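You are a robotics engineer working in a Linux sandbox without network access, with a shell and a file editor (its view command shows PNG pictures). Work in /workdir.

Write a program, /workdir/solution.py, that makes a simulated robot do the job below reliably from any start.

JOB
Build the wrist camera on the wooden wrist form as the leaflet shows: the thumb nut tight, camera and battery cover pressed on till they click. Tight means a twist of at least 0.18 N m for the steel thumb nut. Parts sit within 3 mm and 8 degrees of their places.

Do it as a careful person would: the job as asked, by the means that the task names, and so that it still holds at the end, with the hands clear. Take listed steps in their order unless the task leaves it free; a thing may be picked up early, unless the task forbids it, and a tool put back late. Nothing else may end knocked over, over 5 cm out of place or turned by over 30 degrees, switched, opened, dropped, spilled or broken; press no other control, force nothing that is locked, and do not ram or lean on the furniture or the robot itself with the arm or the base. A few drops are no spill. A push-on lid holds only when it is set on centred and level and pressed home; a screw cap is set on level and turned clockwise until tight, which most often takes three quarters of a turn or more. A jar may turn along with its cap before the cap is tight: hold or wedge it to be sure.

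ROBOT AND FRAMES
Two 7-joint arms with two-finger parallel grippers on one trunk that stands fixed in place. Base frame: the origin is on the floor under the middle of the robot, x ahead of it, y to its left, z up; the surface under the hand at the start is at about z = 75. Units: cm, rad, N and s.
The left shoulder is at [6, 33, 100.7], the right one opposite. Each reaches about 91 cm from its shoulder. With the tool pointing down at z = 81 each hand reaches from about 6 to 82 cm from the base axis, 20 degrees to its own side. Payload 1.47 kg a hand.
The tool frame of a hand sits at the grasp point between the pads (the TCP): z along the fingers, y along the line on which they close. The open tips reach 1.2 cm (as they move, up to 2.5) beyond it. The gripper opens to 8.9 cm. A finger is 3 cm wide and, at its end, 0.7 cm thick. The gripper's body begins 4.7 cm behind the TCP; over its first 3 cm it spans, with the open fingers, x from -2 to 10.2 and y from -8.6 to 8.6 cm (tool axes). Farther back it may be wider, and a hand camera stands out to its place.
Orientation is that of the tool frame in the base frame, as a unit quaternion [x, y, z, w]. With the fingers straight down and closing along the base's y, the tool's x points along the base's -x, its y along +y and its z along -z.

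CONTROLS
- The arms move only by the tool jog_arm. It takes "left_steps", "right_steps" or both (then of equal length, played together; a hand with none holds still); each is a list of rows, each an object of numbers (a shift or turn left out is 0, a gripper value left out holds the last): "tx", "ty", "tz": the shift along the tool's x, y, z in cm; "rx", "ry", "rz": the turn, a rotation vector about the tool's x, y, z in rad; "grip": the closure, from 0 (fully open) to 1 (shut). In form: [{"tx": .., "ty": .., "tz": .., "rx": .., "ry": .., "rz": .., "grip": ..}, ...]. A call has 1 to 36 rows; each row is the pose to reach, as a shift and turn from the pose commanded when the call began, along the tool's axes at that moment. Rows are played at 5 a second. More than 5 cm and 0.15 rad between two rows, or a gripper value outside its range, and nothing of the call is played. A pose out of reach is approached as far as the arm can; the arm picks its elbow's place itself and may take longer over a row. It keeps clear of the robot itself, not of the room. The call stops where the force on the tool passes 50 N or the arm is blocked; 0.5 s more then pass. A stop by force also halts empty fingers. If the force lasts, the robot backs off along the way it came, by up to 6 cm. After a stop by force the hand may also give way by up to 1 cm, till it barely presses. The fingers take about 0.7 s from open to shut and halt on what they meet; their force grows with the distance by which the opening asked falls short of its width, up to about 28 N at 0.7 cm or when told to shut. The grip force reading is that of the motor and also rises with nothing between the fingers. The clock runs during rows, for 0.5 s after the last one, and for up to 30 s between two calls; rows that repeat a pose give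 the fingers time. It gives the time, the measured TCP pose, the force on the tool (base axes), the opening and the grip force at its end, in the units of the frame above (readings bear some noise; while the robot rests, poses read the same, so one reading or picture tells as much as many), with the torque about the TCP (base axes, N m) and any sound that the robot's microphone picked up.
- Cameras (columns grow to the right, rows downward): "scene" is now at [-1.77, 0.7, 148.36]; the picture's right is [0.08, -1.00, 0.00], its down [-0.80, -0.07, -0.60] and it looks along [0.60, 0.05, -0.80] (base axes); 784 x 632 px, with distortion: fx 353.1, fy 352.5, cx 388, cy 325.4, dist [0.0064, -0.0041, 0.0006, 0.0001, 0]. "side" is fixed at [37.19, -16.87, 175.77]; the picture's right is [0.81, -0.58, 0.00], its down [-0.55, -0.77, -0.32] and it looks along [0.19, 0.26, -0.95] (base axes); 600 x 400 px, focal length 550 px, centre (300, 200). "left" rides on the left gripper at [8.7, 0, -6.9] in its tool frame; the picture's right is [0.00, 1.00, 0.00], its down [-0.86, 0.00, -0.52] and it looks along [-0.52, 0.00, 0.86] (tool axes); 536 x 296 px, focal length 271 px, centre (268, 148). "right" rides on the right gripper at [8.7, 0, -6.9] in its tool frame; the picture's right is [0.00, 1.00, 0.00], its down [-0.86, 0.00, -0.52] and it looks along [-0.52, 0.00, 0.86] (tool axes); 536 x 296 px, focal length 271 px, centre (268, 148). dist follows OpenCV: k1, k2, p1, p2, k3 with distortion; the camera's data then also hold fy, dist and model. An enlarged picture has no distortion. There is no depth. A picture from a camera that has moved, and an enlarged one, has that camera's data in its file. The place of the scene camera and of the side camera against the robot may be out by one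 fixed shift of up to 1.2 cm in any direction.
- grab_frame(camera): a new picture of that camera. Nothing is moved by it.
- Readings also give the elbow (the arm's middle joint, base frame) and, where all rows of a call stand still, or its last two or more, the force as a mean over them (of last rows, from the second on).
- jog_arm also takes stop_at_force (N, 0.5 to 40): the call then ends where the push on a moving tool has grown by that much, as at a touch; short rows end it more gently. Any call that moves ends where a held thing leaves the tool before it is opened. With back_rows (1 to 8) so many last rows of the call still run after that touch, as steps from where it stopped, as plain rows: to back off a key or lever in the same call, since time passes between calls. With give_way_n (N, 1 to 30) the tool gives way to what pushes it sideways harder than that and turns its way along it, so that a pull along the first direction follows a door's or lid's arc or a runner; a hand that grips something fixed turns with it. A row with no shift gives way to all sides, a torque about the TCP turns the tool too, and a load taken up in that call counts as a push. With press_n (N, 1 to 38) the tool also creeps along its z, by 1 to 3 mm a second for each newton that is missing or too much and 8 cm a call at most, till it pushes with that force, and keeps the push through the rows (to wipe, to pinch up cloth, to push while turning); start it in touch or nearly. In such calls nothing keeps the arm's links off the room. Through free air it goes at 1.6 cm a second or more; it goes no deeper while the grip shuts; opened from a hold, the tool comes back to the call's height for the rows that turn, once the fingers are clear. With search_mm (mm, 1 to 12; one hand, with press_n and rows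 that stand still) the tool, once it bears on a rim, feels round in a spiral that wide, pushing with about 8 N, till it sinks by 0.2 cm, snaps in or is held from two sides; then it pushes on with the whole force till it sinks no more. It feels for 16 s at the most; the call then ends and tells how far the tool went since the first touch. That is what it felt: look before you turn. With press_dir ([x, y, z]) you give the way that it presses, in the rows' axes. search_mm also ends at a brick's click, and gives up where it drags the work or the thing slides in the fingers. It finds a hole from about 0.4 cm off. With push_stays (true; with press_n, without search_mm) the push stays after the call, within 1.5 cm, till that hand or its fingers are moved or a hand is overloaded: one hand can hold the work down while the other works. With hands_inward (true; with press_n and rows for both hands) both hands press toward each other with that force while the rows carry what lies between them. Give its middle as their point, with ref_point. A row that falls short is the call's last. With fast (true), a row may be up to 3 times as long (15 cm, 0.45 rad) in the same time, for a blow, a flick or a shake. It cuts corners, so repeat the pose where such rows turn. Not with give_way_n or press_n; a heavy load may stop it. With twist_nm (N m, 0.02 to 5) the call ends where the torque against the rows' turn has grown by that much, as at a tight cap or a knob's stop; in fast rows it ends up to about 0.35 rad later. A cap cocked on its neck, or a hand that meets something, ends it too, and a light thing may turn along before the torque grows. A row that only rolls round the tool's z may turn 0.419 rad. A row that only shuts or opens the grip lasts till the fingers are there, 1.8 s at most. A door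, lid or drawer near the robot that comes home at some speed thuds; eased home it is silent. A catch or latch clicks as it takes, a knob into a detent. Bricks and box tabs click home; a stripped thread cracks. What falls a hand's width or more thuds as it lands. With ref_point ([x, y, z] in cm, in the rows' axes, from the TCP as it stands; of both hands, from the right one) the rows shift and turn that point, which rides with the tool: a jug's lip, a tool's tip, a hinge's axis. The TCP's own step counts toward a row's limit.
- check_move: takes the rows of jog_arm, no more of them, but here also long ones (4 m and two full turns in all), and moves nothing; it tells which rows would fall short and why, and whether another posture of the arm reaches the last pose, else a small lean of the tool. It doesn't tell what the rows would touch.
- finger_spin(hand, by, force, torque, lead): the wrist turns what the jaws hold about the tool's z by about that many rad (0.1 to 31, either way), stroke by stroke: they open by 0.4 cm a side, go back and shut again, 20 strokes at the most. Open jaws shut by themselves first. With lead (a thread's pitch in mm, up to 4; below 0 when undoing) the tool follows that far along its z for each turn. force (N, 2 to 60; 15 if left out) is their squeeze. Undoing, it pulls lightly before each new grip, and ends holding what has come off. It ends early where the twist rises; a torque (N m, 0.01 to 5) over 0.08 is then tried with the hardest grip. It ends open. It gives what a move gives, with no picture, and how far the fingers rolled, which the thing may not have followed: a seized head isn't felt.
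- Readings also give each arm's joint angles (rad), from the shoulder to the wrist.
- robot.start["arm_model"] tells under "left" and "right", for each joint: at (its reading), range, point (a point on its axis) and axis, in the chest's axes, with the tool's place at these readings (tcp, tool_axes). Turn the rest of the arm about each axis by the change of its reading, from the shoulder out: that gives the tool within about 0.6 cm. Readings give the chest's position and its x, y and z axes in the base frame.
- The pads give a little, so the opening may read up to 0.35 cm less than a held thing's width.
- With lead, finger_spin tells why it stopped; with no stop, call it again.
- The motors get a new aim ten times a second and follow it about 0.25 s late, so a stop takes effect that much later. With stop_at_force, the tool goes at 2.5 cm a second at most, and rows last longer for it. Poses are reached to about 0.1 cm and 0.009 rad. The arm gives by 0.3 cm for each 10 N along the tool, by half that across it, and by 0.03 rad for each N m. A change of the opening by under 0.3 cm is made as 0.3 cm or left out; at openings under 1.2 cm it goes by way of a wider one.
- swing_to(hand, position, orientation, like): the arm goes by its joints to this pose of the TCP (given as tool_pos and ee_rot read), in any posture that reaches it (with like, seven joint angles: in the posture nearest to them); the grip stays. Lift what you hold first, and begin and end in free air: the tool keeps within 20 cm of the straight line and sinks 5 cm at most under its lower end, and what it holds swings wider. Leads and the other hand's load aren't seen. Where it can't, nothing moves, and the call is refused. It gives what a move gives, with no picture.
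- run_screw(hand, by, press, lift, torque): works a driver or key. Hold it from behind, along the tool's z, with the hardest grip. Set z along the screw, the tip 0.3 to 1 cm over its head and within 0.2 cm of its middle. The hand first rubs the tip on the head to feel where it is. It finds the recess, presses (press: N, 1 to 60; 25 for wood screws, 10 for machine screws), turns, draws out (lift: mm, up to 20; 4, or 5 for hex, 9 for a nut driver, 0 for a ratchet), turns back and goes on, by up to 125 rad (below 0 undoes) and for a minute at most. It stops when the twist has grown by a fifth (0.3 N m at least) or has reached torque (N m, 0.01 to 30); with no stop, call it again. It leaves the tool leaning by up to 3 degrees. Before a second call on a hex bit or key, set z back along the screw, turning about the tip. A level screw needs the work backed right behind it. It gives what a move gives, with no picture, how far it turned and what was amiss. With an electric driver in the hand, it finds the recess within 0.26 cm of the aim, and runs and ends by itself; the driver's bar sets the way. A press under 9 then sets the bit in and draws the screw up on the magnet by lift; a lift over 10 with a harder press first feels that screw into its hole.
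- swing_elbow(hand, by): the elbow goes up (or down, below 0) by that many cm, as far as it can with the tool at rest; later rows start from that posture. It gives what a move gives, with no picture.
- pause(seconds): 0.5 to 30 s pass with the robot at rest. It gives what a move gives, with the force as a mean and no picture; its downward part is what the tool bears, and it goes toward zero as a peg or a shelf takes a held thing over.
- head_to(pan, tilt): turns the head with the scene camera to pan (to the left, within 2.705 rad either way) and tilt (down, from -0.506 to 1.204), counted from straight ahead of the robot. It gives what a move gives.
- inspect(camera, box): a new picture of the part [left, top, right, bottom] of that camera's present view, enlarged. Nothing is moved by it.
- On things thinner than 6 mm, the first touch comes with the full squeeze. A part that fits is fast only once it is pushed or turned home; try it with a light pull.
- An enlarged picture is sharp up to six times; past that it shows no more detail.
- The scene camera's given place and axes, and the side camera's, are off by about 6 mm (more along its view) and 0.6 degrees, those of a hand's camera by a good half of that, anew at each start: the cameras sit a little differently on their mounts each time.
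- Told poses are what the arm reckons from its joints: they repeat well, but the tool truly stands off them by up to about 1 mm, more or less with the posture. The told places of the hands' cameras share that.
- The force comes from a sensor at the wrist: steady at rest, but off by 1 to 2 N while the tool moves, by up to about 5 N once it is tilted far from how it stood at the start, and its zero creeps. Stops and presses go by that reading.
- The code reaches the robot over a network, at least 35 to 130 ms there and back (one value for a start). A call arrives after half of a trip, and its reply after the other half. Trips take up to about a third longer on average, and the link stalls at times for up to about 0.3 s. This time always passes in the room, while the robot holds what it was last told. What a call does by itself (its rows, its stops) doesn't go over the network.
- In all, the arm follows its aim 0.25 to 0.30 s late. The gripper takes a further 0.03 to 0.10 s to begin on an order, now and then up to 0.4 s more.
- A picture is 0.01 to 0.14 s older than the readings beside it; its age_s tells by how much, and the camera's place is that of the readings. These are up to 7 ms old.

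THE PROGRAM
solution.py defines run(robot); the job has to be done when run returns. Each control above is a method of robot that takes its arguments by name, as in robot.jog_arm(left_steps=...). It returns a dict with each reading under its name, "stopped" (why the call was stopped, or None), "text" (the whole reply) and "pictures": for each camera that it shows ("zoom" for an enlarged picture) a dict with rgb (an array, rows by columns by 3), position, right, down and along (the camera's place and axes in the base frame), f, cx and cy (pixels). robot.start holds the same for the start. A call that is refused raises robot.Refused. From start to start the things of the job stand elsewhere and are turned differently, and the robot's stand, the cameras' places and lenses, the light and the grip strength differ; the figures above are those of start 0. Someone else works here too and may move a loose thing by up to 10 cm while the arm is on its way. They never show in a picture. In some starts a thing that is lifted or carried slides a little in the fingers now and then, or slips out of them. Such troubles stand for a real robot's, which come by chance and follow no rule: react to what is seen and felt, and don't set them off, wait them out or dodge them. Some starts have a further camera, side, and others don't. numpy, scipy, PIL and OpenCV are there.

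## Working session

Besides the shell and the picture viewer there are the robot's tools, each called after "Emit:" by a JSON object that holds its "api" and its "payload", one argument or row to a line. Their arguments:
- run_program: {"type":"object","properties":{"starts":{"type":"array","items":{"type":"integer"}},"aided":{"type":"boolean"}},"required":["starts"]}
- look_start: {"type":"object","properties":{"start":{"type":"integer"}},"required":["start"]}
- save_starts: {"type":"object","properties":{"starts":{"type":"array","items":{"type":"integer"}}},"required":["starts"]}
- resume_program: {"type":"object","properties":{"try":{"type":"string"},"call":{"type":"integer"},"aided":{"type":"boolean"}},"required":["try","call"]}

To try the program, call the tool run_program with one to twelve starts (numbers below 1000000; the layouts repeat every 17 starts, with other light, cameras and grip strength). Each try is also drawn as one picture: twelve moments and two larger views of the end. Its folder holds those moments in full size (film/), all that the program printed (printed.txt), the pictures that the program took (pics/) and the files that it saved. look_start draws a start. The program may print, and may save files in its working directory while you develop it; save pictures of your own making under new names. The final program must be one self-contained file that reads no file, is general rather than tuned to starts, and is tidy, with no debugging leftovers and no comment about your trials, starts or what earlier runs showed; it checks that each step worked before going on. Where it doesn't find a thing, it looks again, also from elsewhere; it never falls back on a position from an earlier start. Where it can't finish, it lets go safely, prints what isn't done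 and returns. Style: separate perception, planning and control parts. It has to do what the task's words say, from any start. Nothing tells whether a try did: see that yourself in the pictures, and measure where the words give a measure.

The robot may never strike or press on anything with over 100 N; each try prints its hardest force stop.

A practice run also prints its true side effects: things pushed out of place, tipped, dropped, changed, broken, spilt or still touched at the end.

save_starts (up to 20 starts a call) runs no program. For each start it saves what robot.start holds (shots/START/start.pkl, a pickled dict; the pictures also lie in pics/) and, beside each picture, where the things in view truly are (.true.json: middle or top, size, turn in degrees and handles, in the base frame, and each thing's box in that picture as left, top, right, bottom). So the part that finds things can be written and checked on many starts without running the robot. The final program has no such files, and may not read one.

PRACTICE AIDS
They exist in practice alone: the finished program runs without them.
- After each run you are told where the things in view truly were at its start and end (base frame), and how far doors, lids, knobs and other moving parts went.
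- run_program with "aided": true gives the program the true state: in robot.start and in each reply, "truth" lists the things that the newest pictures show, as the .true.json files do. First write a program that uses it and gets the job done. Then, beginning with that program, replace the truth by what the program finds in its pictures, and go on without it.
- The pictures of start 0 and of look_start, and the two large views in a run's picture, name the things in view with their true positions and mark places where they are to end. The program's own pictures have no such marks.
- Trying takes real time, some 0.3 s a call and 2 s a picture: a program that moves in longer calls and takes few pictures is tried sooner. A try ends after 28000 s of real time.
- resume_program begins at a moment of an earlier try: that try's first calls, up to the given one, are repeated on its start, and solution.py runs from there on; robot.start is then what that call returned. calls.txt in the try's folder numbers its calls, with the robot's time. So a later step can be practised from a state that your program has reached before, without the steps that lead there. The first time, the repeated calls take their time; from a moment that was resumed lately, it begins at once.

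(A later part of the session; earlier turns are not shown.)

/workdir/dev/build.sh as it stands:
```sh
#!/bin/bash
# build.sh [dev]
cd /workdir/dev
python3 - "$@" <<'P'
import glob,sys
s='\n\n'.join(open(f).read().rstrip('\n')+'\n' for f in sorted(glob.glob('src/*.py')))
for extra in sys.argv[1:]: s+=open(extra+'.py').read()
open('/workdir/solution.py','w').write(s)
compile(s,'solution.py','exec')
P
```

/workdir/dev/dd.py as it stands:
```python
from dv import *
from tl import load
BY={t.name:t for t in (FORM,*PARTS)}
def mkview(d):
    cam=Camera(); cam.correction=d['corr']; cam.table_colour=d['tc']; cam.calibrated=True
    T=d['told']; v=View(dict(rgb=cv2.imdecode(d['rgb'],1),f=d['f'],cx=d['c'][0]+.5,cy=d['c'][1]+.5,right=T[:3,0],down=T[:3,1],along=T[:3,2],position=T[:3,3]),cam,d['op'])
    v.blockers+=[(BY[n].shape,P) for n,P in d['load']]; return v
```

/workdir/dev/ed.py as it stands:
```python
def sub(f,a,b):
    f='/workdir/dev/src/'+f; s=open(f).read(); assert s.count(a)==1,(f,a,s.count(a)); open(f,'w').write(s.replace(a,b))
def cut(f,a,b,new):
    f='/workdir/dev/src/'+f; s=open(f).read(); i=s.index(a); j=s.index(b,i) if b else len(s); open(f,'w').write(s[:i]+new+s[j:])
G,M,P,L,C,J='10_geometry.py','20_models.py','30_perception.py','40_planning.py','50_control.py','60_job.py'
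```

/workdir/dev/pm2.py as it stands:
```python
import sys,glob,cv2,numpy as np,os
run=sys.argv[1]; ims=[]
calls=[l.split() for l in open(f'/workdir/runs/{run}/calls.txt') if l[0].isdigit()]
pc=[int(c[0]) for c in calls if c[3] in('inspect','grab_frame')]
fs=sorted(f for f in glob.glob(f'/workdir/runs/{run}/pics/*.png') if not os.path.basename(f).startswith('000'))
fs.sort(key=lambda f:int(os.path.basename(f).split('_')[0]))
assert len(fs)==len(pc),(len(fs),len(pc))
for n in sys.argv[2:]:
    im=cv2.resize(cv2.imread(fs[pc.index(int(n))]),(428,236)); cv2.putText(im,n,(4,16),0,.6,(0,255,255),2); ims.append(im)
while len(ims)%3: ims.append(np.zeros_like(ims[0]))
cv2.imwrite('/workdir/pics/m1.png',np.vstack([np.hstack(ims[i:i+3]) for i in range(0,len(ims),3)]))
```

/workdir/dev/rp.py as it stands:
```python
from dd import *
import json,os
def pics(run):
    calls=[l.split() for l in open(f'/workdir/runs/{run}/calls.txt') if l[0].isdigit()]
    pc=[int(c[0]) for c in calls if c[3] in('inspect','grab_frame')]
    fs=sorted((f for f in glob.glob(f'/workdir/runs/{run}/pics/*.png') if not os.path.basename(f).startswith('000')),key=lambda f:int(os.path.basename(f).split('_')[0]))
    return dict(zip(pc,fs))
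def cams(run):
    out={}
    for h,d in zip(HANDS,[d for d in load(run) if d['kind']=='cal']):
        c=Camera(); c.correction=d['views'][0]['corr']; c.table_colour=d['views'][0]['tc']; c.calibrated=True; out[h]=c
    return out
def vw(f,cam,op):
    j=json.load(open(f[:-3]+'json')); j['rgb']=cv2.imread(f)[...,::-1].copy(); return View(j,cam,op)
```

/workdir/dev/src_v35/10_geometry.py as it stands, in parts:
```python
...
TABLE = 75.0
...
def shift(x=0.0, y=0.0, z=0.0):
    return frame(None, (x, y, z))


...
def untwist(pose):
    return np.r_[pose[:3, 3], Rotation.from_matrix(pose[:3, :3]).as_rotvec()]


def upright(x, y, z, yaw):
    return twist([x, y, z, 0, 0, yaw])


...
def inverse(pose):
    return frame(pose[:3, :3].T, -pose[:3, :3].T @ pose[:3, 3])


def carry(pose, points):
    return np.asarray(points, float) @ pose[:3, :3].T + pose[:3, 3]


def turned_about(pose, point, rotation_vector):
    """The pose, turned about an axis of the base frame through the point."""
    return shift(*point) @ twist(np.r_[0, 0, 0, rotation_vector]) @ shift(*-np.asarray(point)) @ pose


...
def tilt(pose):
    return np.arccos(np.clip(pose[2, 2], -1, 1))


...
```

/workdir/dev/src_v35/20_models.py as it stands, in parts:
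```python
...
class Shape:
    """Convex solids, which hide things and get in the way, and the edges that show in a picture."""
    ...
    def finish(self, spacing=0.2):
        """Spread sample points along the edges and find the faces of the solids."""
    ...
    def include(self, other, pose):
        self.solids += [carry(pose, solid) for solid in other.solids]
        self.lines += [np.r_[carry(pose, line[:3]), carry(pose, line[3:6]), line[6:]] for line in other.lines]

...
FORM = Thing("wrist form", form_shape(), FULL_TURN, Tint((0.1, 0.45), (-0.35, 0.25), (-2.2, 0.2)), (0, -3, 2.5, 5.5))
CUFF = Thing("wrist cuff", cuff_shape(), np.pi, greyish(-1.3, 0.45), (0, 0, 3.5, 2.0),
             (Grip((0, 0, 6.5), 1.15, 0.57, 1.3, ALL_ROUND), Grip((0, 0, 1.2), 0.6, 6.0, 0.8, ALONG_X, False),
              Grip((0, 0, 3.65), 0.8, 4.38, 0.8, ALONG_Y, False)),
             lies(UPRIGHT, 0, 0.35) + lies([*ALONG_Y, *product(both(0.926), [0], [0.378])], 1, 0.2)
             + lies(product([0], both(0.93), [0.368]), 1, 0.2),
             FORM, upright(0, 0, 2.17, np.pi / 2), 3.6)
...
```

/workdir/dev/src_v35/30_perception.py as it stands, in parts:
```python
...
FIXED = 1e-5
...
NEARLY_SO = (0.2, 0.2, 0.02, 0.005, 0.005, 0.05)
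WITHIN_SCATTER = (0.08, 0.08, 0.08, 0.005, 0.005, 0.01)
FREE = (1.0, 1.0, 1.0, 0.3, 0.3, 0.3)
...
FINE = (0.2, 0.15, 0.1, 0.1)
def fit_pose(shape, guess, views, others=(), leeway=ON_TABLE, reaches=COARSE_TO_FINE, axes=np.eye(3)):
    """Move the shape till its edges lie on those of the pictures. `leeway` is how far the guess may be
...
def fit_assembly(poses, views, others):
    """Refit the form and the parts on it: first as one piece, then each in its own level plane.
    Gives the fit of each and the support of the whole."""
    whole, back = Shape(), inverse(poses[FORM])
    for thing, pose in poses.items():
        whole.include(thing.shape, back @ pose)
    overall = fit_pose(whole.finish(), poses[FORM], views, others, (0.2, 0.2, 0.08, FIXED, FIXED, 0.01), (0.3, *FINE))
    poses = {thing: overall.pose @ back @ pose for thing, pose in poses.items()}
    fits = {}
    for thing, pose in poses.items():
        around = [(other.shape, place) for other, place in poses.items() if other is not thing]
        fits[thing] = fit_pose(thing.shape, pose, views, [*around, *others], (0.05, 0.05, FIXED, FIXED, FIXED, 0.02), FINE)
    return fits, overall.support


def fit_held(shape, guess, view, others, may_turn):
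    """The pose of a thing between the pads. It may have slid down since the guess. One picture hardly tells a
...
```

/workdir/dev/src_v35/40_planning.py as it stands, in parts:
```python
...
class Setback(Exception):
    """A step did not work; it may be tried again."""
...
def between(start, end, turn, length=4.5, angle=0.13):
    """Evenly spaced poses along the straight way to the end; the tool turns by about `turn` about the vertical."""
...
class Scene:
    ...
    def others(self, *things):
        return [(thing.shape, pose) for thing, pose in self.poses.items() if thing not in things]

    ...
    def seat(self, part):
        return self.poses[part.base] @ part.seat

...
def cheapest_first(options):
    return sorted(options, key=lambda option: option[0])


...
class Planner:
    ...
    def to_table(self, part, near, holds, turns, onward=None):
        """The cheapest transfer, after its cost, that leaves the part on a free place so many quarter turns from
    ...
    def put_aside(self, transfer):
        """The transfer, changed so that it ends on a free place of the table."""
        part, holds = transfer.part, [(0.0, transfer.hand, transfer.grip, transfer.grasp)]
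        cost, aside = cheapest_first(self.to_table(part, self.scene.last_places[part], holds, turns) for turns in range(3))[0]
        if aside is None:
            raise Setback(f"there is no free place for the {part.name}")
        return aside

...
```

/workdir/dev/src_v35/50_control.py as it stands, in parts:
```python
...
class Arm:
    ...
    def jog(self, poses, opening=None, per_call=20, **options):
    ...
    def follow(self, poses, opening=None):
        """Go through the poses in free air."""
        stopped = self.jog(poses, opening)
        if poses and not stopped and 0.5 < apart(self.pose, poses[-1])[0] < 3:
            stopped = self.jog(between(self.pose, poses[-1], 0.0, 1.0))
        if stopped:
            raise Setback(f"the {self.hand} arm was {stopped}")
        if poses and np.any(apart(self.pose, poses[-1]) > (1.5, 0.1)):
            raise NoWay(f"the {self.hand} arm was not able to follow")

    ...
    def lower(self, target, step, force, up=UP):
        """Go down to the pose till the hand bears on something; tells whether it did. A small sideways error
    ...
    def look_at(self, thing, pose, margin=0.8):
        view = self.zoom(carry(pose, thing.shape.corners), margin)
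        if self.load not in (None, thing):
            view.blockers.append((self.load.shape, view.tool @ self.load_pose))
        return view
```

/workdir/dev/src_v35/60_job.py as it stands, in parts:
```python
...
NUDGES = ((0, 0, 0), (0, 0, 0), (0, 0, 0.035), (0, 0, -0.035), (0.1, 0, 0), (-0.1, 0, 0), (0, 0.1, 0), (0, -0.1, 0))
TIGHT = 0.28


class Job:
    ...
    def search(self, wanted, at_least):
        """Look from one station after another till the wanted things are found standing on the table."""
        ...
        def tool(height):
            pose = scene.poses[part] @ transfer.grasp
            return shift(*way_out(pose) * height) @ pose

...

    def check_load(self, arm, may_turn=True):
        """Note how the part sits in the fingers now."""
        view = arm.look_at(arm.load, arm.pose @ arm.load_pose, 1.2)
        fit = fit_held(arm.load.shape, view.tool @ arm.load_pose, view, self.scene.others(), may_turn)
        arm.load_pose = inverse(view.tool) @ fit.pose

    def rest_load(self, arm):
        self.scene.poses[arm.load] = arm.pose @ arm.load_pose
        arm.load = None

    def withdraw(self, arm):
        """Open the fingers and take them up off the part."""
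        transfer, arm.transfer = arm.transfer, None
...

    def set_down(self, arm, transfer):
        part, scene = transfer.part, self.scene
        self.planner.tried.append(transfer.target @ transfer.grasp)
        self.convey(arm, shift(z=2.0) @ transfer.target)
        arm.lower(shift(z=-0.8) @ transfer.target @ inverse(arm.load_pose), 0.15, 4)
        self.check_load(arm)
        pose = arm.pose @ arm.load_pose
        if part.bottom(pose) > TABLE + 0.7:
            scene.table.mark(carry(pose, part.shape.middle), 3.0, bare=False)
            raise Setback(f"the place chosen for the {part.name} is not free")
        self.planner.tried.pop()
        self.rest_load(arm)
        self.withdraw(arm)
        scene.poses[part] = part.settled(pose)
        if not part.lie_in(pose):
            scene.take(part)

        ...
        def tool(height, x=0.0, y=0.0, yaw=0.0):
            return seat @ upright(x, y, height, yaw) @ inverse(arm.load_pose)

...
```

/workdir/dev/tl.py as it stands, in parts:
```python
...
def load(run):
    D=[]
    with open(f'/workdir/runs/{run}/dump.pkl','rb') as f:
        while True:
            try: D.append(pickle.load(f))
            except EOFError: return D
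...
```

```bash
cd /workdir/dev; cat > r2.py <<'E'
from rp import *
def whole_of(poses):
    whole, back = Shape(), inverse(poses[FORM])
    for thing, pose in poses.items(): whole.include(thing.shape, back @ pose)
    return whole.finish()
LEE=(0.2, 0.2, 0.08, FIXED, FIXED, 0.01)
def trial(poses,views,others):
    w=whole_of(poses); F=poses[FORM]
    a=fit_pose(w,F,views,others,LEE,(0.3,*FINE))
    G=shift(z=TABLE-F[2,3])@F
    t=time.time()
    st=[shift(x,y)@G@upright(0,0,0,r) for x,y,r in [(0,0,0),(.2,0,0),(-.2,0,0),(0,.2,0),(0,-.2,0)]]
    fs=[fit_pose(w,s,views,others,LEE,(0.3,0.3,0.2,*FINE)) for s in st]
    b=max(fs,key=lambda f:f.support)
    d=untwist(inverse(a.pose)@b.pose)
    return a,b,fs[0],d,time.time()-t
if __name__=='__main__':
  P=pics('036_start100'); C=cams('037_start100'); poses={FORM:upright(58.51,2.0,75.02,0.007)}
  for ns,h in (((86,88,90),'right'),((191,193,195),'left')):
    if ns[0]>160: poses[CUFF]=poses[FORM]@CUFF.seat
    a,b,c,d,t=trial(poses,[vw(P[n],C[h],8.88) for n in ns],[]); print(ns,f'{a.support:.2f} {c.support:.2f} {b.support:.2f}',d,round(t,1))
  for run in sys.argv[1:]:
    out=[]
    for D in load(run):
        if D['kind']=='assembly':
            a,b,c,d,t=trial({BY[k]:v for k,v in D['guess'].items()},[mkview(v) for v in D['views']],[(BY[k].shape,T) for k,T in D['others']])
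            out.append(f"{len(D['views'])}v {a.support:.2f}/{c.support:.2f}/{b.support:.2f}"+(f" d{d[:3]}{np.degrees(d[5]):.1f}" if np.abs(d[:3]).max()>.04 else ''))
    print(run,' | '.join(out),round(t,1),flush=True)
E
OMP_NUM_THREADS=1 timeout 560 python3 r2.py 037_start100 037_start106 035_start53 035_start55 035_start57
```

```text
(86, 88, 90) 0.56 0.59 0.60 [ 0.01  0.04  0.06 -0.   -0.   -0.  ] 0.6
(191, 193, 195) 0.52 0.56 0.56 [-0.09 -0.07  0.1   0.   -0.   -0.  ] 0.9
037_start100 3v 0.69/0.69/0.69 | 2v 0.64/0.65/0.66 d[ 0.1  -0.01 -0.1 ]0.2 | 3v 0.73/0.73/0.73 | 3v 0.56/0.56/0.57 d[-0.06 -0.01 -0.02]0.3 | 2v 0.58/0.60/0.61 d[ 0.02  0.19 -0.01]0.1 | 3v 0.68/0.68/0.68 | 2v 0.77/0.77/0.77 | 3v 0.78/0.78/0.78 | 3v 0.82/0.81/0.82 | 3v 0.69/0.68/0.69 | 2v 0.74/0.75/0.75 | 3v 0.61/0.69/0.70 d[-0.08  0.08 -0.04]0.1 | 2v 0.81/0.81/0.81 | 3v 0.74/0.77/0.77 d[-0.05  0.   -0.01]0.1 | 2v 0.79/0.79/0.79 | 3v 0.75/0.75/0.76 | 2v 0.67/0.66/0.69 d[-0.15  0.02 -0.02]0.3 1.9
037_start106 3v 0.63/0.63/0.63 | 2v 0.69/0.68/0.69 | 3v 0.76/0.76/0.76 | 2v 0.64/0.64/0.64 | 3v 0.76/0.76/0.76 | 2v 0.69/0.69/0.69 | 3v 0.72/0.72/0.72 | 2v 0.71/0.72/0.72 | 3v 0.72/0.72/0.72 | 2v 0.68/0.68/0.68 | 3v 0.75/0.75/0.75 | 2v 0.77/0.77/0.77 | 3v 0.79/0.80/0.80 | 2v 0.77/0.77/0.77 1.9
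035_start53 3v 0.56/0.72/0.72 d[-0.01  0.11 -0.11]0.3 | 2v 0.84/0.84/0.84 | 3v 0.78/0.78/0.79 | 2v 0.75/0.75/0.75 | 3v 0.77/0.77/0.77 | 2v 0.83/0.83/0.83 | 3v 0.80/0.79/0.79 | 2v 0.71/0.71/0.71 | 3v 0.60/0.69/0.72 d[-0.06 -0.11  0.12]0.3 | 2v 0.68/0.68/0.68 | 3v 0.84/0.85/0.85 | 2v 0.73/0.73/0.74 d[-0.02  0.12 -0.04]0.1 | 3v 0.68/0.72/0.74 d[-0.   -0.14 -0.01]0.0 | 3v 0.79/0.80/0.80 | 2v 0.85/0.85/0.85 1.8
035_start55 3v 0.73/0.73/0.73 | 2v 0.80/0.80/0.80 | 3v 0.74/0.75/0.75 | 2v 0.66/0.70/0.72 d[-0.06  0.07 -0.1 ]0.0 | 3v 0.69/0.70/0.70 | 2v 0.80/0.80/0.80 | 3v 0.76/0.76/0.76 | 3v 0.78/0.78/0.78 | 2v 0.69/0.70/0.70 | 3v 0.69/0.70/0.70 | 3v 0.76/0.76/0.76 | 2v 0.77/0.77/0.77 | 3v 0.80/0.80/0.80 | 2v 0.78/0.79/0.79 | 3v 0.75/0.75/0.75 | 2v 0.80/0.80/0.80 1.8
035_start57 3v 0.67/0.68/0.68 | 2v 0.80/0.80/0.80 | 3v 0.77/0.77/0.77 | 2v 0.72/0.72/0.73 d[ 0.06 -0.06  0.08]-0.3 | 3v 0.61/0.73/0.76 d[0.   0.16 0.03]0.1 | 2v 0.83/0.83/0.83 | 3v 0.75/0.77/0.77 d[-0.   -0.06  0.05]-0.1 | 2v 0.59/0.60/0.60 d[ 0.01 -0.02  0.04]-0.1 | 3v 0.76/0.76/0.76 | 2v 0.67/0.70/0.70 | 3v 0.77/0.77/0.77 | 2v 0.79/0.79/0.79 | 3v 0.81/0.81/0.81 | 2v 0.85/0.85/0.85 1.2
```

```bash
cd /workdir/dev; cat > r3.py <<'E'
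from r2 import *
P=pics('036_start100'); C=cams('037_start100')
for ns,h,F in (((86,88,90),'right',upright(58.53,2.02,75.02,0.007)),((152,154,156),'right',upright(58.53,2.02,75.02,0.007)),((191,193,195),'left',upright(58.54,1.85,75.0,-0.004)),((199,201,203),'left',upright(58.54,1.85,75.0,-0.004))):
    poses={FORM:F}
    if ns[0]>160: poses[CUFF]=F@CUFF.seat
    w=whole_of(poses)
    for n in ns:
        v=vw(P[n],C[h],8.88); f=max((fit_pose(w,shift(x,y)@F,[v],[],(0.3,0.3,FIXED,FIXED,FIXED,.01),(0.3,0.3,0.2,*FINE)) for x,y in[(0,0),(.2,0),(-.2,0),(0,.2),(0,-.2)]),key=lambda f:f.support)
        print(n,h,v.tool[:3,3],json.load(open(P[n][:-3]+'json'))['age_s'],f'{f.support:.2f}',untwist(inverse(F)@f.pose)[[0,1,5]]*[1,1,57])
E
python3 r3.py; sed -n '84,91p;188,204p' ../runs/036_start100/calls.txt | tr '\n' ';'; python3 pm2.py 036_start106 132 141 145 149 151 168 181 186 192
```

```text
86 right [56.03 -2.31 91.21] 0.141 0.68 [-0.02  0.11  0.25]
88 right [58.6   1.93 91.09] 0.121 0.68 [0.14 0.   0.05]
90 right [60.96  6.39 91.02] 0.142 0.75 [ 0.1  -0.06  0.04]
152 right [54.34  4.51 91.18] 0.12 0.75 [ 0.04 -0.02  0.05]
154 right [58.51  2.08 91.25] 0.124 0.75 [-0.02  0.03  0.13]
156 right [62.99 -0.3  91.26] 0.127 0.76 [-0.01  0.    0.02]
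191 left [ 58.54 -10.25  91.37] 0.119 0.79 [-0.   -0.02 -0.02]
193 left [58.52 -5.17 91.41] 0.122 0.79 [-0.23 -0.02 -0.07]
195 left [58.64 -0.19 91.44] 0.125 0.80 [-0.12 -0.12  0.06]
199 left [ 58.63 -10.11  91.49] 0.121 0.80 [ 0.02 -0.03 -0.08]
201 left [58.6  -5.21 91.44] 0.141 0.80 [ 0.01  0.03 -0.01]
203 left [58.6  -0.23 91.28] 0.14 0.80 [-0.03 -0.03  0.06]
84 96.2 s swing_to;85 97.4 s jog_arm;86 97.4 s inspect;87 98.4 s jog_arm;88 98.4 s inspect;89 99.7 s jog_arm;90 99.8 s inspect;91 102.1 s jog_arm;188 219.5 s swing_to;189 222.3 s swing_to;190 224.6 s jog_arm;191 224.6 s inspect;192 225.6 s jog_arm;193 225.6 s inspect;194 226.6 s jog_arm;195 226.6 s inspect;196 228.8 s jog_arm;197 230.5 s swing_to;198 232.6 s jog_arm;199 232.6 s inspect;200 233.8 s jog_arm;201 233.8 s inspect;202 235.5 s jog_arm;203 235.6 s inspect;204 237.2 s jog_arm;
```

View /workdir/pics/m1.png

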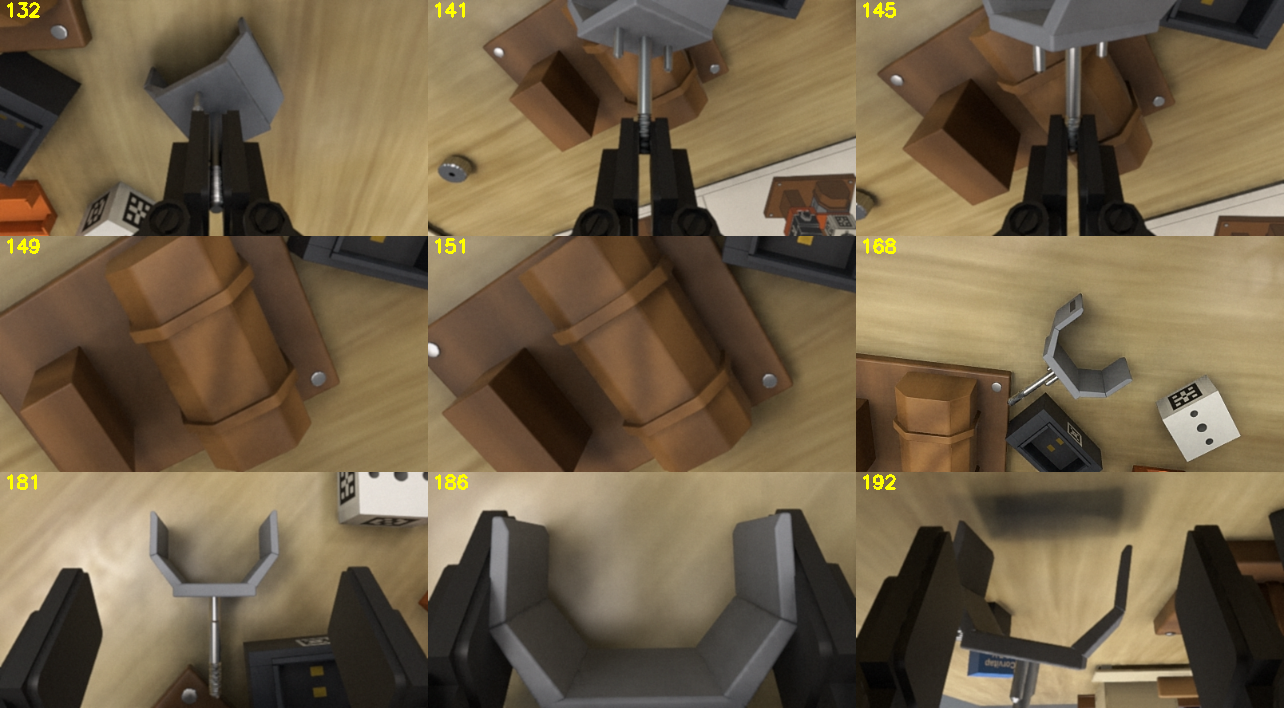

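```bash
cd /workdir/dev; python3 pm2.py 036_start106 133 137 139; sed -n '131,147p' ../runs/036_start106/calls.txt | tr '\n' ';'; cat > r4.py <<'E'
from rp import *
P=pics('036_start106'); C=cams('037_start106')['right']
v=vw(P[132],C,0.5); g=upright(51.1,-0.5,75,np.radians(-153)); f=fit_pose(CUFF.shape,g,[v]); print(132,v.tool[:3,3],f.support)
held=inverse(v.tool)@f.pose; print(untwist(held))
for n in (137,139,141,145):
    v=vw(P[n],C,0.5); g=v.tool@held; cl=v.tool[:3,1]; grip=carry(g,(0,0,7.0))
    a=fit_held(CUFF.shape,g,v,(),True)
    R=[]
    for turn,down in product(np.arange(-1.2,1.21,.1),(0,.5,1,1.5,2)):
        p=turned_about(shift(z=-down)@g,grip,cl*turn); f=fit_pose(CUFF.shape,p,[v],(),(0.3,0.3,0.3,.1,.1,.1),(0.4,0.3,0.2,0.12,0.1)); R.append((round(f.support,2),round(f.seen,2),round(turn,1),down,round(np.degrees(tilt(f.pose))),f.pose[:3,3].round(1)))
    print(n,v.tool[:3,3],'held',round(a.support,2),round(a.seen,2),a.pose[:3,3],sorted([r for r in R if r[1]>.15],key=lambda r:-r[0])[:2])
E
python3 r4.py
```

```text
131 136.4 s jog_arm;132 136.5 s inspect;133 136.6 s grab_frame;134 138.0 s jog_arm;135 142.7 s jog_arm;136 146.5 s jog_arm;137 146.7 s inspect;138 149.8 s jog_arm;139 149.9 s inspect;140 151.5 s jog_arm;141 151.6 s inspect;142 157.1 s jog_arm;143 161.7 s jog_arm;144 162.5 s jog_arm;145 162.6 s inspect;146 163.7 s jog_arm;147 165.8 s jog_arm;132 [51.13 -0.48 82.83] 0.7181717392380049
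[ 0.03 -0.03  7.83 -2.74 -1.54  0.  ]
137 [52.63 -1.38 84.77] held 0.12 0.37 [52.62 -1.42 76.89] [(np.float64(0.56), np.float64(0.48), np.float64(0.2), 2, 5, array([51.1, -1. , 75.2])), (np.float64(0.49), np.float64(0.48), np.float64(0.3), 1.5, 11, array([50.5, -0.9, 75.7]))]
139 [63.55 -7.88 89.99] held 0.29 0.38 [63.51 -7.85 81.53] [(np.float64(0.52), np.float64(0.35), np.float64(0.9), 2, 53, array([57.3, -4.2, 83.5])), (np.float64(0.47), np.float64(0.34), np.float64(1.0), 2, 54, array([57.1, -4.1, 84. ]))]
141 [63.52 -7.88 89.92] held 0.28 0.38 [63.52 -7.87 81.81] [(np.float64(0.52), np.float64(0.36), np.float64(0.9), 2, 53, array([57.3, -4.3, 83.5])), (np.float64(0.47), np.float64(0.35), np.float64(1.0), 2, 55, array([57. , -4.2, 84. ]))]
145 [63.39 -7.96 85.02] held 0.34 0.38 [63.42 -7.94 76.89] [(np.float64(0.51), np.float64(0.28), np.float64(1.2), 2, 72, array([56.1, -3.7, 81.1])), (np.float64(0.46), np.float64(0.3), np.float64(1.2), 1.5, 68, array([56.5, -4. , 81. ]))]
```

View /workdir/pics/m1.png

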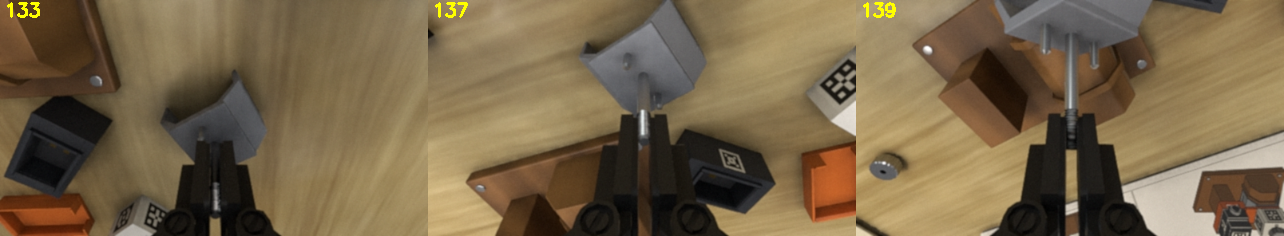

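```bash
cd /workdir/dev; cat > r5.py <<'E'
import glob,re,collections,numpy as np
S=collections.defaultdict(list); low=[]
for f in sorted(glob.glob('/workdir/runs/0[23][0-9]_*/log.txt')):
    if int(f.split('/')[3][:3])<27: continue
    kind=None
    for l in open(f):
        m=re.search(r'PICK .* (seat|relay) ',l)
        if m: kind=m.group(1)
        m=re.search(r'\[ *(\d+).*held ov\d+ ([a-z ]+) \(.* sup ([\d.]+)',l)
        if m:
            S[m.group(2),kind].append(float(m.group(3)))
            if float(m.group(3))<.5: low.append((f.split('/')[3],m.group(1),m.group(2).split()[-1],kind,m.group(3)))
for k,v in sorted(S.items()): print(k,len(v),np.percentile(v,[0,2,10,50]).round(2))
print(low)
E
python3 r5.py
```

```text
('battery', 'relay') 6 [0.66 0.66 0.66 0.8 ]
('battery', 'seat') 144 [0.33 0.65 0.68 0.78]
('battery cover', 'relay') 3 [0.95 0.95 0.95 0.97]
('battery cover', 'seat') 122 [0.42 0.71 0.9  0.93]
('camera body', 'relay') 21 [0.76 0.76 0.79 0.84]
('camera body', 'seat') 173 [0.32 0.73 0.78 0.82]
('camera bracket', 'relay') 33 [0.27 0.57 0.74 0.82]
('camera bracket', 'seat') 146 [0.49 0.55 0.6  0.79]
('marker block', 'seat') 120 [0.79 0.81 0.84 0.89]
('thumb nut', 'relay') 3 [0.82 0.82 0.82 0.83]
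('thumb nut', 'seat') 133 [0.71 0.74 0.76 0.79]
('wrist cuff', 'relay') 10 [0.73 0.73 0.73 0.8 ]
('wrist cuff', 'seat') 122 [0.17 0.33 0.75 0.86]
[('027_start48', '348', 'body', 'seat', '0.32'), ('030_start35', '106', 'cuff', 'seat', '0.22'), ('030_start35', '108', 'cuff', 'seat', '0.49'), ('030_start42', '503', 'battery', 'seat', '0.33'), ('031_start46', '223', 'cuff', 'seat', '0.28'), ('031_start46', '225', 'cuff', 'seat', '0.39'), ('031_start46', '227', 'cuff', 'seat', '0.40'), ('035_start54', '189', 'bracket', 'relay', '0.27'), ('035_start54', '509', 'cover', 'seat', '0.42'), ('035_start55', '159', 'bracket', 'seat', '0.49'), ('035_start57', '125', 'cuff', 'seat', '0.17'), ('035_start57', '127', 'cuff', 'seat', '0.45'), ('035_start58', '558', 'body', 'seat', '0.42')]
```

```bash
cd /workdir/dev; f(){ echo "== $1"; awk -v a=$2 -v b=$3 '{n=substr($0,2,4)+0} n>=a && n<=b' ../runs/$1/log.txt | grep -v "low way" | sed -E 's/ q \[[^]]*\]//; s/ M \[[^]]*\]//; s/jog_arm //; s/ z\[[^]]*\]//; s/ +/ /g' | cut -c1-190; }; f 035_start57 124 131; f 031_start46 222 231; f 030_start35 105 110;  f 027_start48 347 350; f 030_start42 502 505; f 035_start54 188 192
```

```text
== 035_start57
[ 124 130.6] right 13 {} -> [68.22, -16.45, 84.8] w 0.55 F [0.1, -0.2, 0.2] [] 
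[ 125 130.6] held ov6 wrist cuff (68.27,-16.43,76.43 yaw75.5 tilt0.2) sup 0.17 slid [-0. 0.002 0.551 -0. -0. 0.003] SLID truth c[68.3, -16.2, 79.4] yaw76.0 tilt0
[ 126 134.1] right 10 {} -> [58.57, -3.09, 90.53] w 0.55 F [0.2, 0.3, -0.2] [] 
[ 127 134.1] held ov7 wrist cuff (58.55,-3.07,80.96 yaw91.1 tilt0.3) sup 0.45 slid [-0.003 -0.007 1.195 0.001 -0. -0.02 ] SLID truth c[58.6, -2.9, 85.2] yaw94.0 tilt1
[ 128 136.2] right 3 {'stop_at_force': 5} -> [58.43, -3.12, 90.95] w 0.55 F [-0.1, -0.1, 0.3] [] 
[ 129 136.2] held ov8 wrist cuff (58.50,-3.05,81.01 yaw91.4 tilt0.2) sup 0.76 slid [-0.001 0.007 0.368 0. -0. -0.023] SLID truth c[58.5, -2.9, 85.6] yaw93.0 tilt2
[ 130 141.0] right 20 {'stop_at_force': 5} -> [58.39, -3.17, 88.62] w 0.55 F [-0.1, 1.0, 0.8] [] 
[ 131 145.2] right 16 {'stop_at_force': 5} -> [58.45, -3.12, 86.98] w 0.55 F [0.1, 0.3, 1.3] ["stopped in row 16 (right hand): the force on the tool changed by as much as was asked; the comm
== 031_start46
[ 222 303.8] left 17 {} -> [48.48, 2.44, 84.86] w 0.56 F [0.1, 0.5, 0.0] [] 
[ 223 303.8] held ov29 wrist cuff (48.61,2.40,76.66 yaw88.4 tilt0.3) sup 0.28 slid [ 0. -0.004 0.333 0. -0. -0.004] SLID truth c[48.6, 2.5, 79.4] yaw98.0 tilt1
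[ 224 306.5] left 7 {} -> [58.41, -2.97, 90.36] w 0.56 F [0.2, 0.3, -0.5] [] 
[ 225 306.5] held ov30 wrist cuff (58.51,-3.04,81.58 yaw90.1 tilt0.1) sup 0.39 slid [-0. -0.011 0.584 0.001 0.001 0.002] SLID truth c[58.5, -2.9, 85.0] yaw100.0 tilt1
[ 226 308.0] left 1 {'stop_at_force': 5} -> [58.4, -2.93, 90.27] w 0.56 F [0.2, 0.3, -0.3] [] 
[ 227 308.0] held ov31 wrist cuff (58.52,-3.02,81.55 yaw89.9 tilt0.1) sup 0.40 slid [ 0. -0.008 -0.047 0.001 0. 0.003] truth c[58.5, -2.9, 84.9] yaw100.0 tilt1
[ 228 313.3] left 20 {'stop_at_force': 5} -> [58.49, -2.94, 87.92] w 0.56 F [0.4, 0.2, -0.1] [] 
[ 229 316.4] left 19 {'stop_at_force': 5} -> [58.48, -3.0, 86.99] w 0.56 F [0.3, 0.3, 0.5] ["stopped in row 13 (left hand): the force on the tool changed by as much as was asked; the command
[ 230 316.4] held ov32 wrist cuff (58.54,-3.04,77.21 yaw90.8 tilt0.1) sup 0.80 slid [-0.003 0.013 1.042 -0. -0.001 -0.015] SLID truth c[58.5, -3.0, 81.6] yaw91.0 tilt0
[ 230 316.4] insert height 0.03 truth c[58.5, -3.0, 81.6] yaw91.0 tilt0
[ 231 317.6] left 1 {} -> [58.48, -2.99, 86.99] w 3.2 F [0.5, 0.3, 0.0] [] 
== 030_start35
[ 105 124.8] left 9 {} -> [47.79, 9.35, 84.85] w 0.56 F [-0.2, -0.1, -0.1] [] 
[ 106 124.8] held ov6 wrist cuff (47.85,9.49,76.11 yaw91.1 tilt0.2) sup 0.22 slid [ 0.003 -0.008 0.936 -0. -0. 0.002] SLID truth c[47.7, 9.3, 79.4] yaw-84.0 tilt0
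[ 107 128.0] left 9 {} -> [58.6, 2.15, 90.83] w 0.56 F [0.2, -0.1, -1.1] [] 
[ 108 128.0] held ov7 wrist cuff (58.67,2.22,81.03 yaw90.2 tilt0.2) sup 0.49 slid [ 0.002 0. 1.073 -0. 0. -0.002] SLID truth c[58.5, 2.0, 85.4] yaw-85.0 tilt0
[ 109 130.0] left 3 {'stop_at_force': 5} -> [58.52, 2.08, 91.37] w 0.56 F [0.1, 0.0, -0.7] [] 
[ 110 130.0] held ov8 wrist cuff (58.59,2.16,81.30 yaw91.6 tilt0.2) sup 0.54 slid [ 0.001 -0.005 0.231 0. -0. -0.024] SLID truth c[58.4, 2.0, 85.9] yaw-85.0 tilt0
== 027_start48
[ 347 484.0] right 10 {} -> [70.66, -7.88, 81.02] w 3.96 F [-0.5, -0.1, -0.2] [] 
[ 348 484.0] held ov60 camera body (70.73,-7.71,75.99 yaw-42.9 tilt0.3) sup 0.32 slid [-0.001 -0.023 1.029 -0.001 -0. -0.013] SLID truth c[70.0, -8.0, 76.7] yaw-44.0 tilt0
[ 349 485.9] right 12 {} -> [70.62, -7.89, 81.49] w 0.0 F [-0.3, -0.2, -0.3] ['stopped in row 1 (right hand): the held thing left the tool; the commanded pose is now the measured one'] STOP
[ 349 485.9] SETBACK in insert the camera body slipped out of the fingers
[ 350 487.1] right 1 {} -> [70.65, -7.88, 81.44] w 5.23 F [-0.2, -0.1, -0.2] [] 
== 030_start42
[ 502 694.2] left 14 {} -> [60.88, -2.06, 81.49] w 4.22 F [-0.1, -0.4, -0.9] [] 
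[ 503 694.2] held ov101 battery (60.94,-2.10,76.97 yaw-95.6 tilt0.0) sup 0.33 slid [ 0. 0.001 -0.026 0. -0. -0.006] truth c[60.9, -2.0, 78.3] yaw-96.0 tilt0
[ 504 697.0] left 8 {} -> [63.56, 4.79, 90.93] w 4.22 F [-0.2, -0.5, -1.1] [] 
[ 505 697.0] held ov102 battery (63.61,4.76,86.44 yaw-89.7 tilt0.2) sup 0.71 slid [-0. 0.003 0.033 -0. 0. 0.002] truth c[63.6, 4.8, 87.8] yaw-90.0 tilt0
== 035_start54
[ 188 293.7] right 4 {} -> [51.55, 5.92, 80.14] w 4.67 F [0.7, 0.5, 1.7] [] 
[ 189 293.7] held ov35 camera bracket (44.31,6.06,77.09 yaw0.1 tilt0.1) sup 0.27 slid [ 0.002 0. 0.03 0.001 0. -0.003] truth c[48.2, 5.7, 76.8] yaw0.0 tilt16
[ 190 298.2] right 20 {'stop_at_force': 4} -> [51.55, 5.71, 78.89] w 4.67 F [0.4, -0.3, -0.4] ["stopped in row 12 (right hand): the force on the tool changed by as much as was asked; the com
[ 191 298.2] held ov36 camera bracket (44.25,5.83,74.83 yaw1.0 tilt0.1) sup 0.74 slid [ 0.08 0.05 0.981 0.001 0.001 -0.018] SLID truth c[48.1, 5.7, 76.0] yaw0.0 tilt1
[ 192 300.5] right 1 {} -> [51.46, 5.82, 78.91] w 5.89 F [0.4, -0.4, -0.2] [] 
```

```bash
cd /workdir/dev; python3 - <<'E'
from ed import *
cut(J,"    def check_load(self","    def rest_load(",'''    def check_load(self, arm, may_turn=True):
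        """Note how the part sits in the fingers now. Where the picture leaves that unclear, the part is
        reckoned to hang low, and is not brought onto its seat."""
        part, transfer = arm.load, arm.transfer
        view = arm.look_at(part, arm.pose @ arm.load_pose, 1.2)
        fit = fit_held(part.shape, view.tool @ arm.load_pose, view, self.scene.others(), may_turn)
        clear = fit.support > 0.45
        arm.load_pose = inverse(view.tool) @ (fit.pose if clear else shift(z=-SAG) @ view.tool @ inverse(transfer.grasp))
        if transfer.onto_seat and not clear:
            raise Setback(f"the {part.name} has shifted in the fingers")

''')
sub(J,"TIGHT = 0.28\n","TIGHT = 0.28\nSAG = 2.0\n")
sub(J,'''    def set_down(self, arm, transfer):
        part, scene = transfer.part, self.scene
''','''    def set_down(self, arm, transfer):
        part, scene, arm.transfer = transfer.part, self.scene, transfer
''')
sub(J,"arm.lower(shift(z=-0.8) @ transfer.target","arm.lower(shift(z=-0.8 - SAG) @ transfer.target")
sub(C,'''        """Go through the poses in free air."""
        stopped = self.jog(poses, opening)
''','''        """Go through the poses in free air, and come to rest at the last."""
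        stopped = self.jog(poses + 2 * poses[-1:], opening)
''')
sub(C,"stopped = self.jog(between(self.pose, poses[-1], 0.0, 1.0))","stopped = self.jog(between(self.pose, poses[-1], 0.0, 1.0) + 2 * poses[-1:])")
cut(P,"    overall = fit_pose(whole.finish()","    poses = {thing: overall.pose",'''    whole.finish()
    starts = [shift(x, y, TABLE - poses[FORM][2, 3]) @ poses[FORM] for x, y in ((0, 0), (0.2, 0), (-0.2, 0), (0, 0.2), (0, -0.2))]
    overall = max((fit_pose(whole, start, views, others, NEARLY_IN_PLACE, (0.3, 0.3, 0.2, *FINE)) for start in starts),
                  key=lambda fit: fit.support)
''')
sub(P,"WITHIN_SCATTER =","NEARLY_IN_PLACE = (0.2, 0.2, 0.08, FIXED, FIXED, 0.01)\nWITHIN_SCATTER =")
sub(L,"        cost, aside = cheapest_first(self.to_table(part, self.scene.last_places[part], holds, turns) for turns in range(3))[0]","        aside = cheapest_first(self.to_table(part, self.scene.last_places[part], holds, turns) for turns in range(3))[0][1]")
E
./build.sh trace
```

```text
(no output)
```

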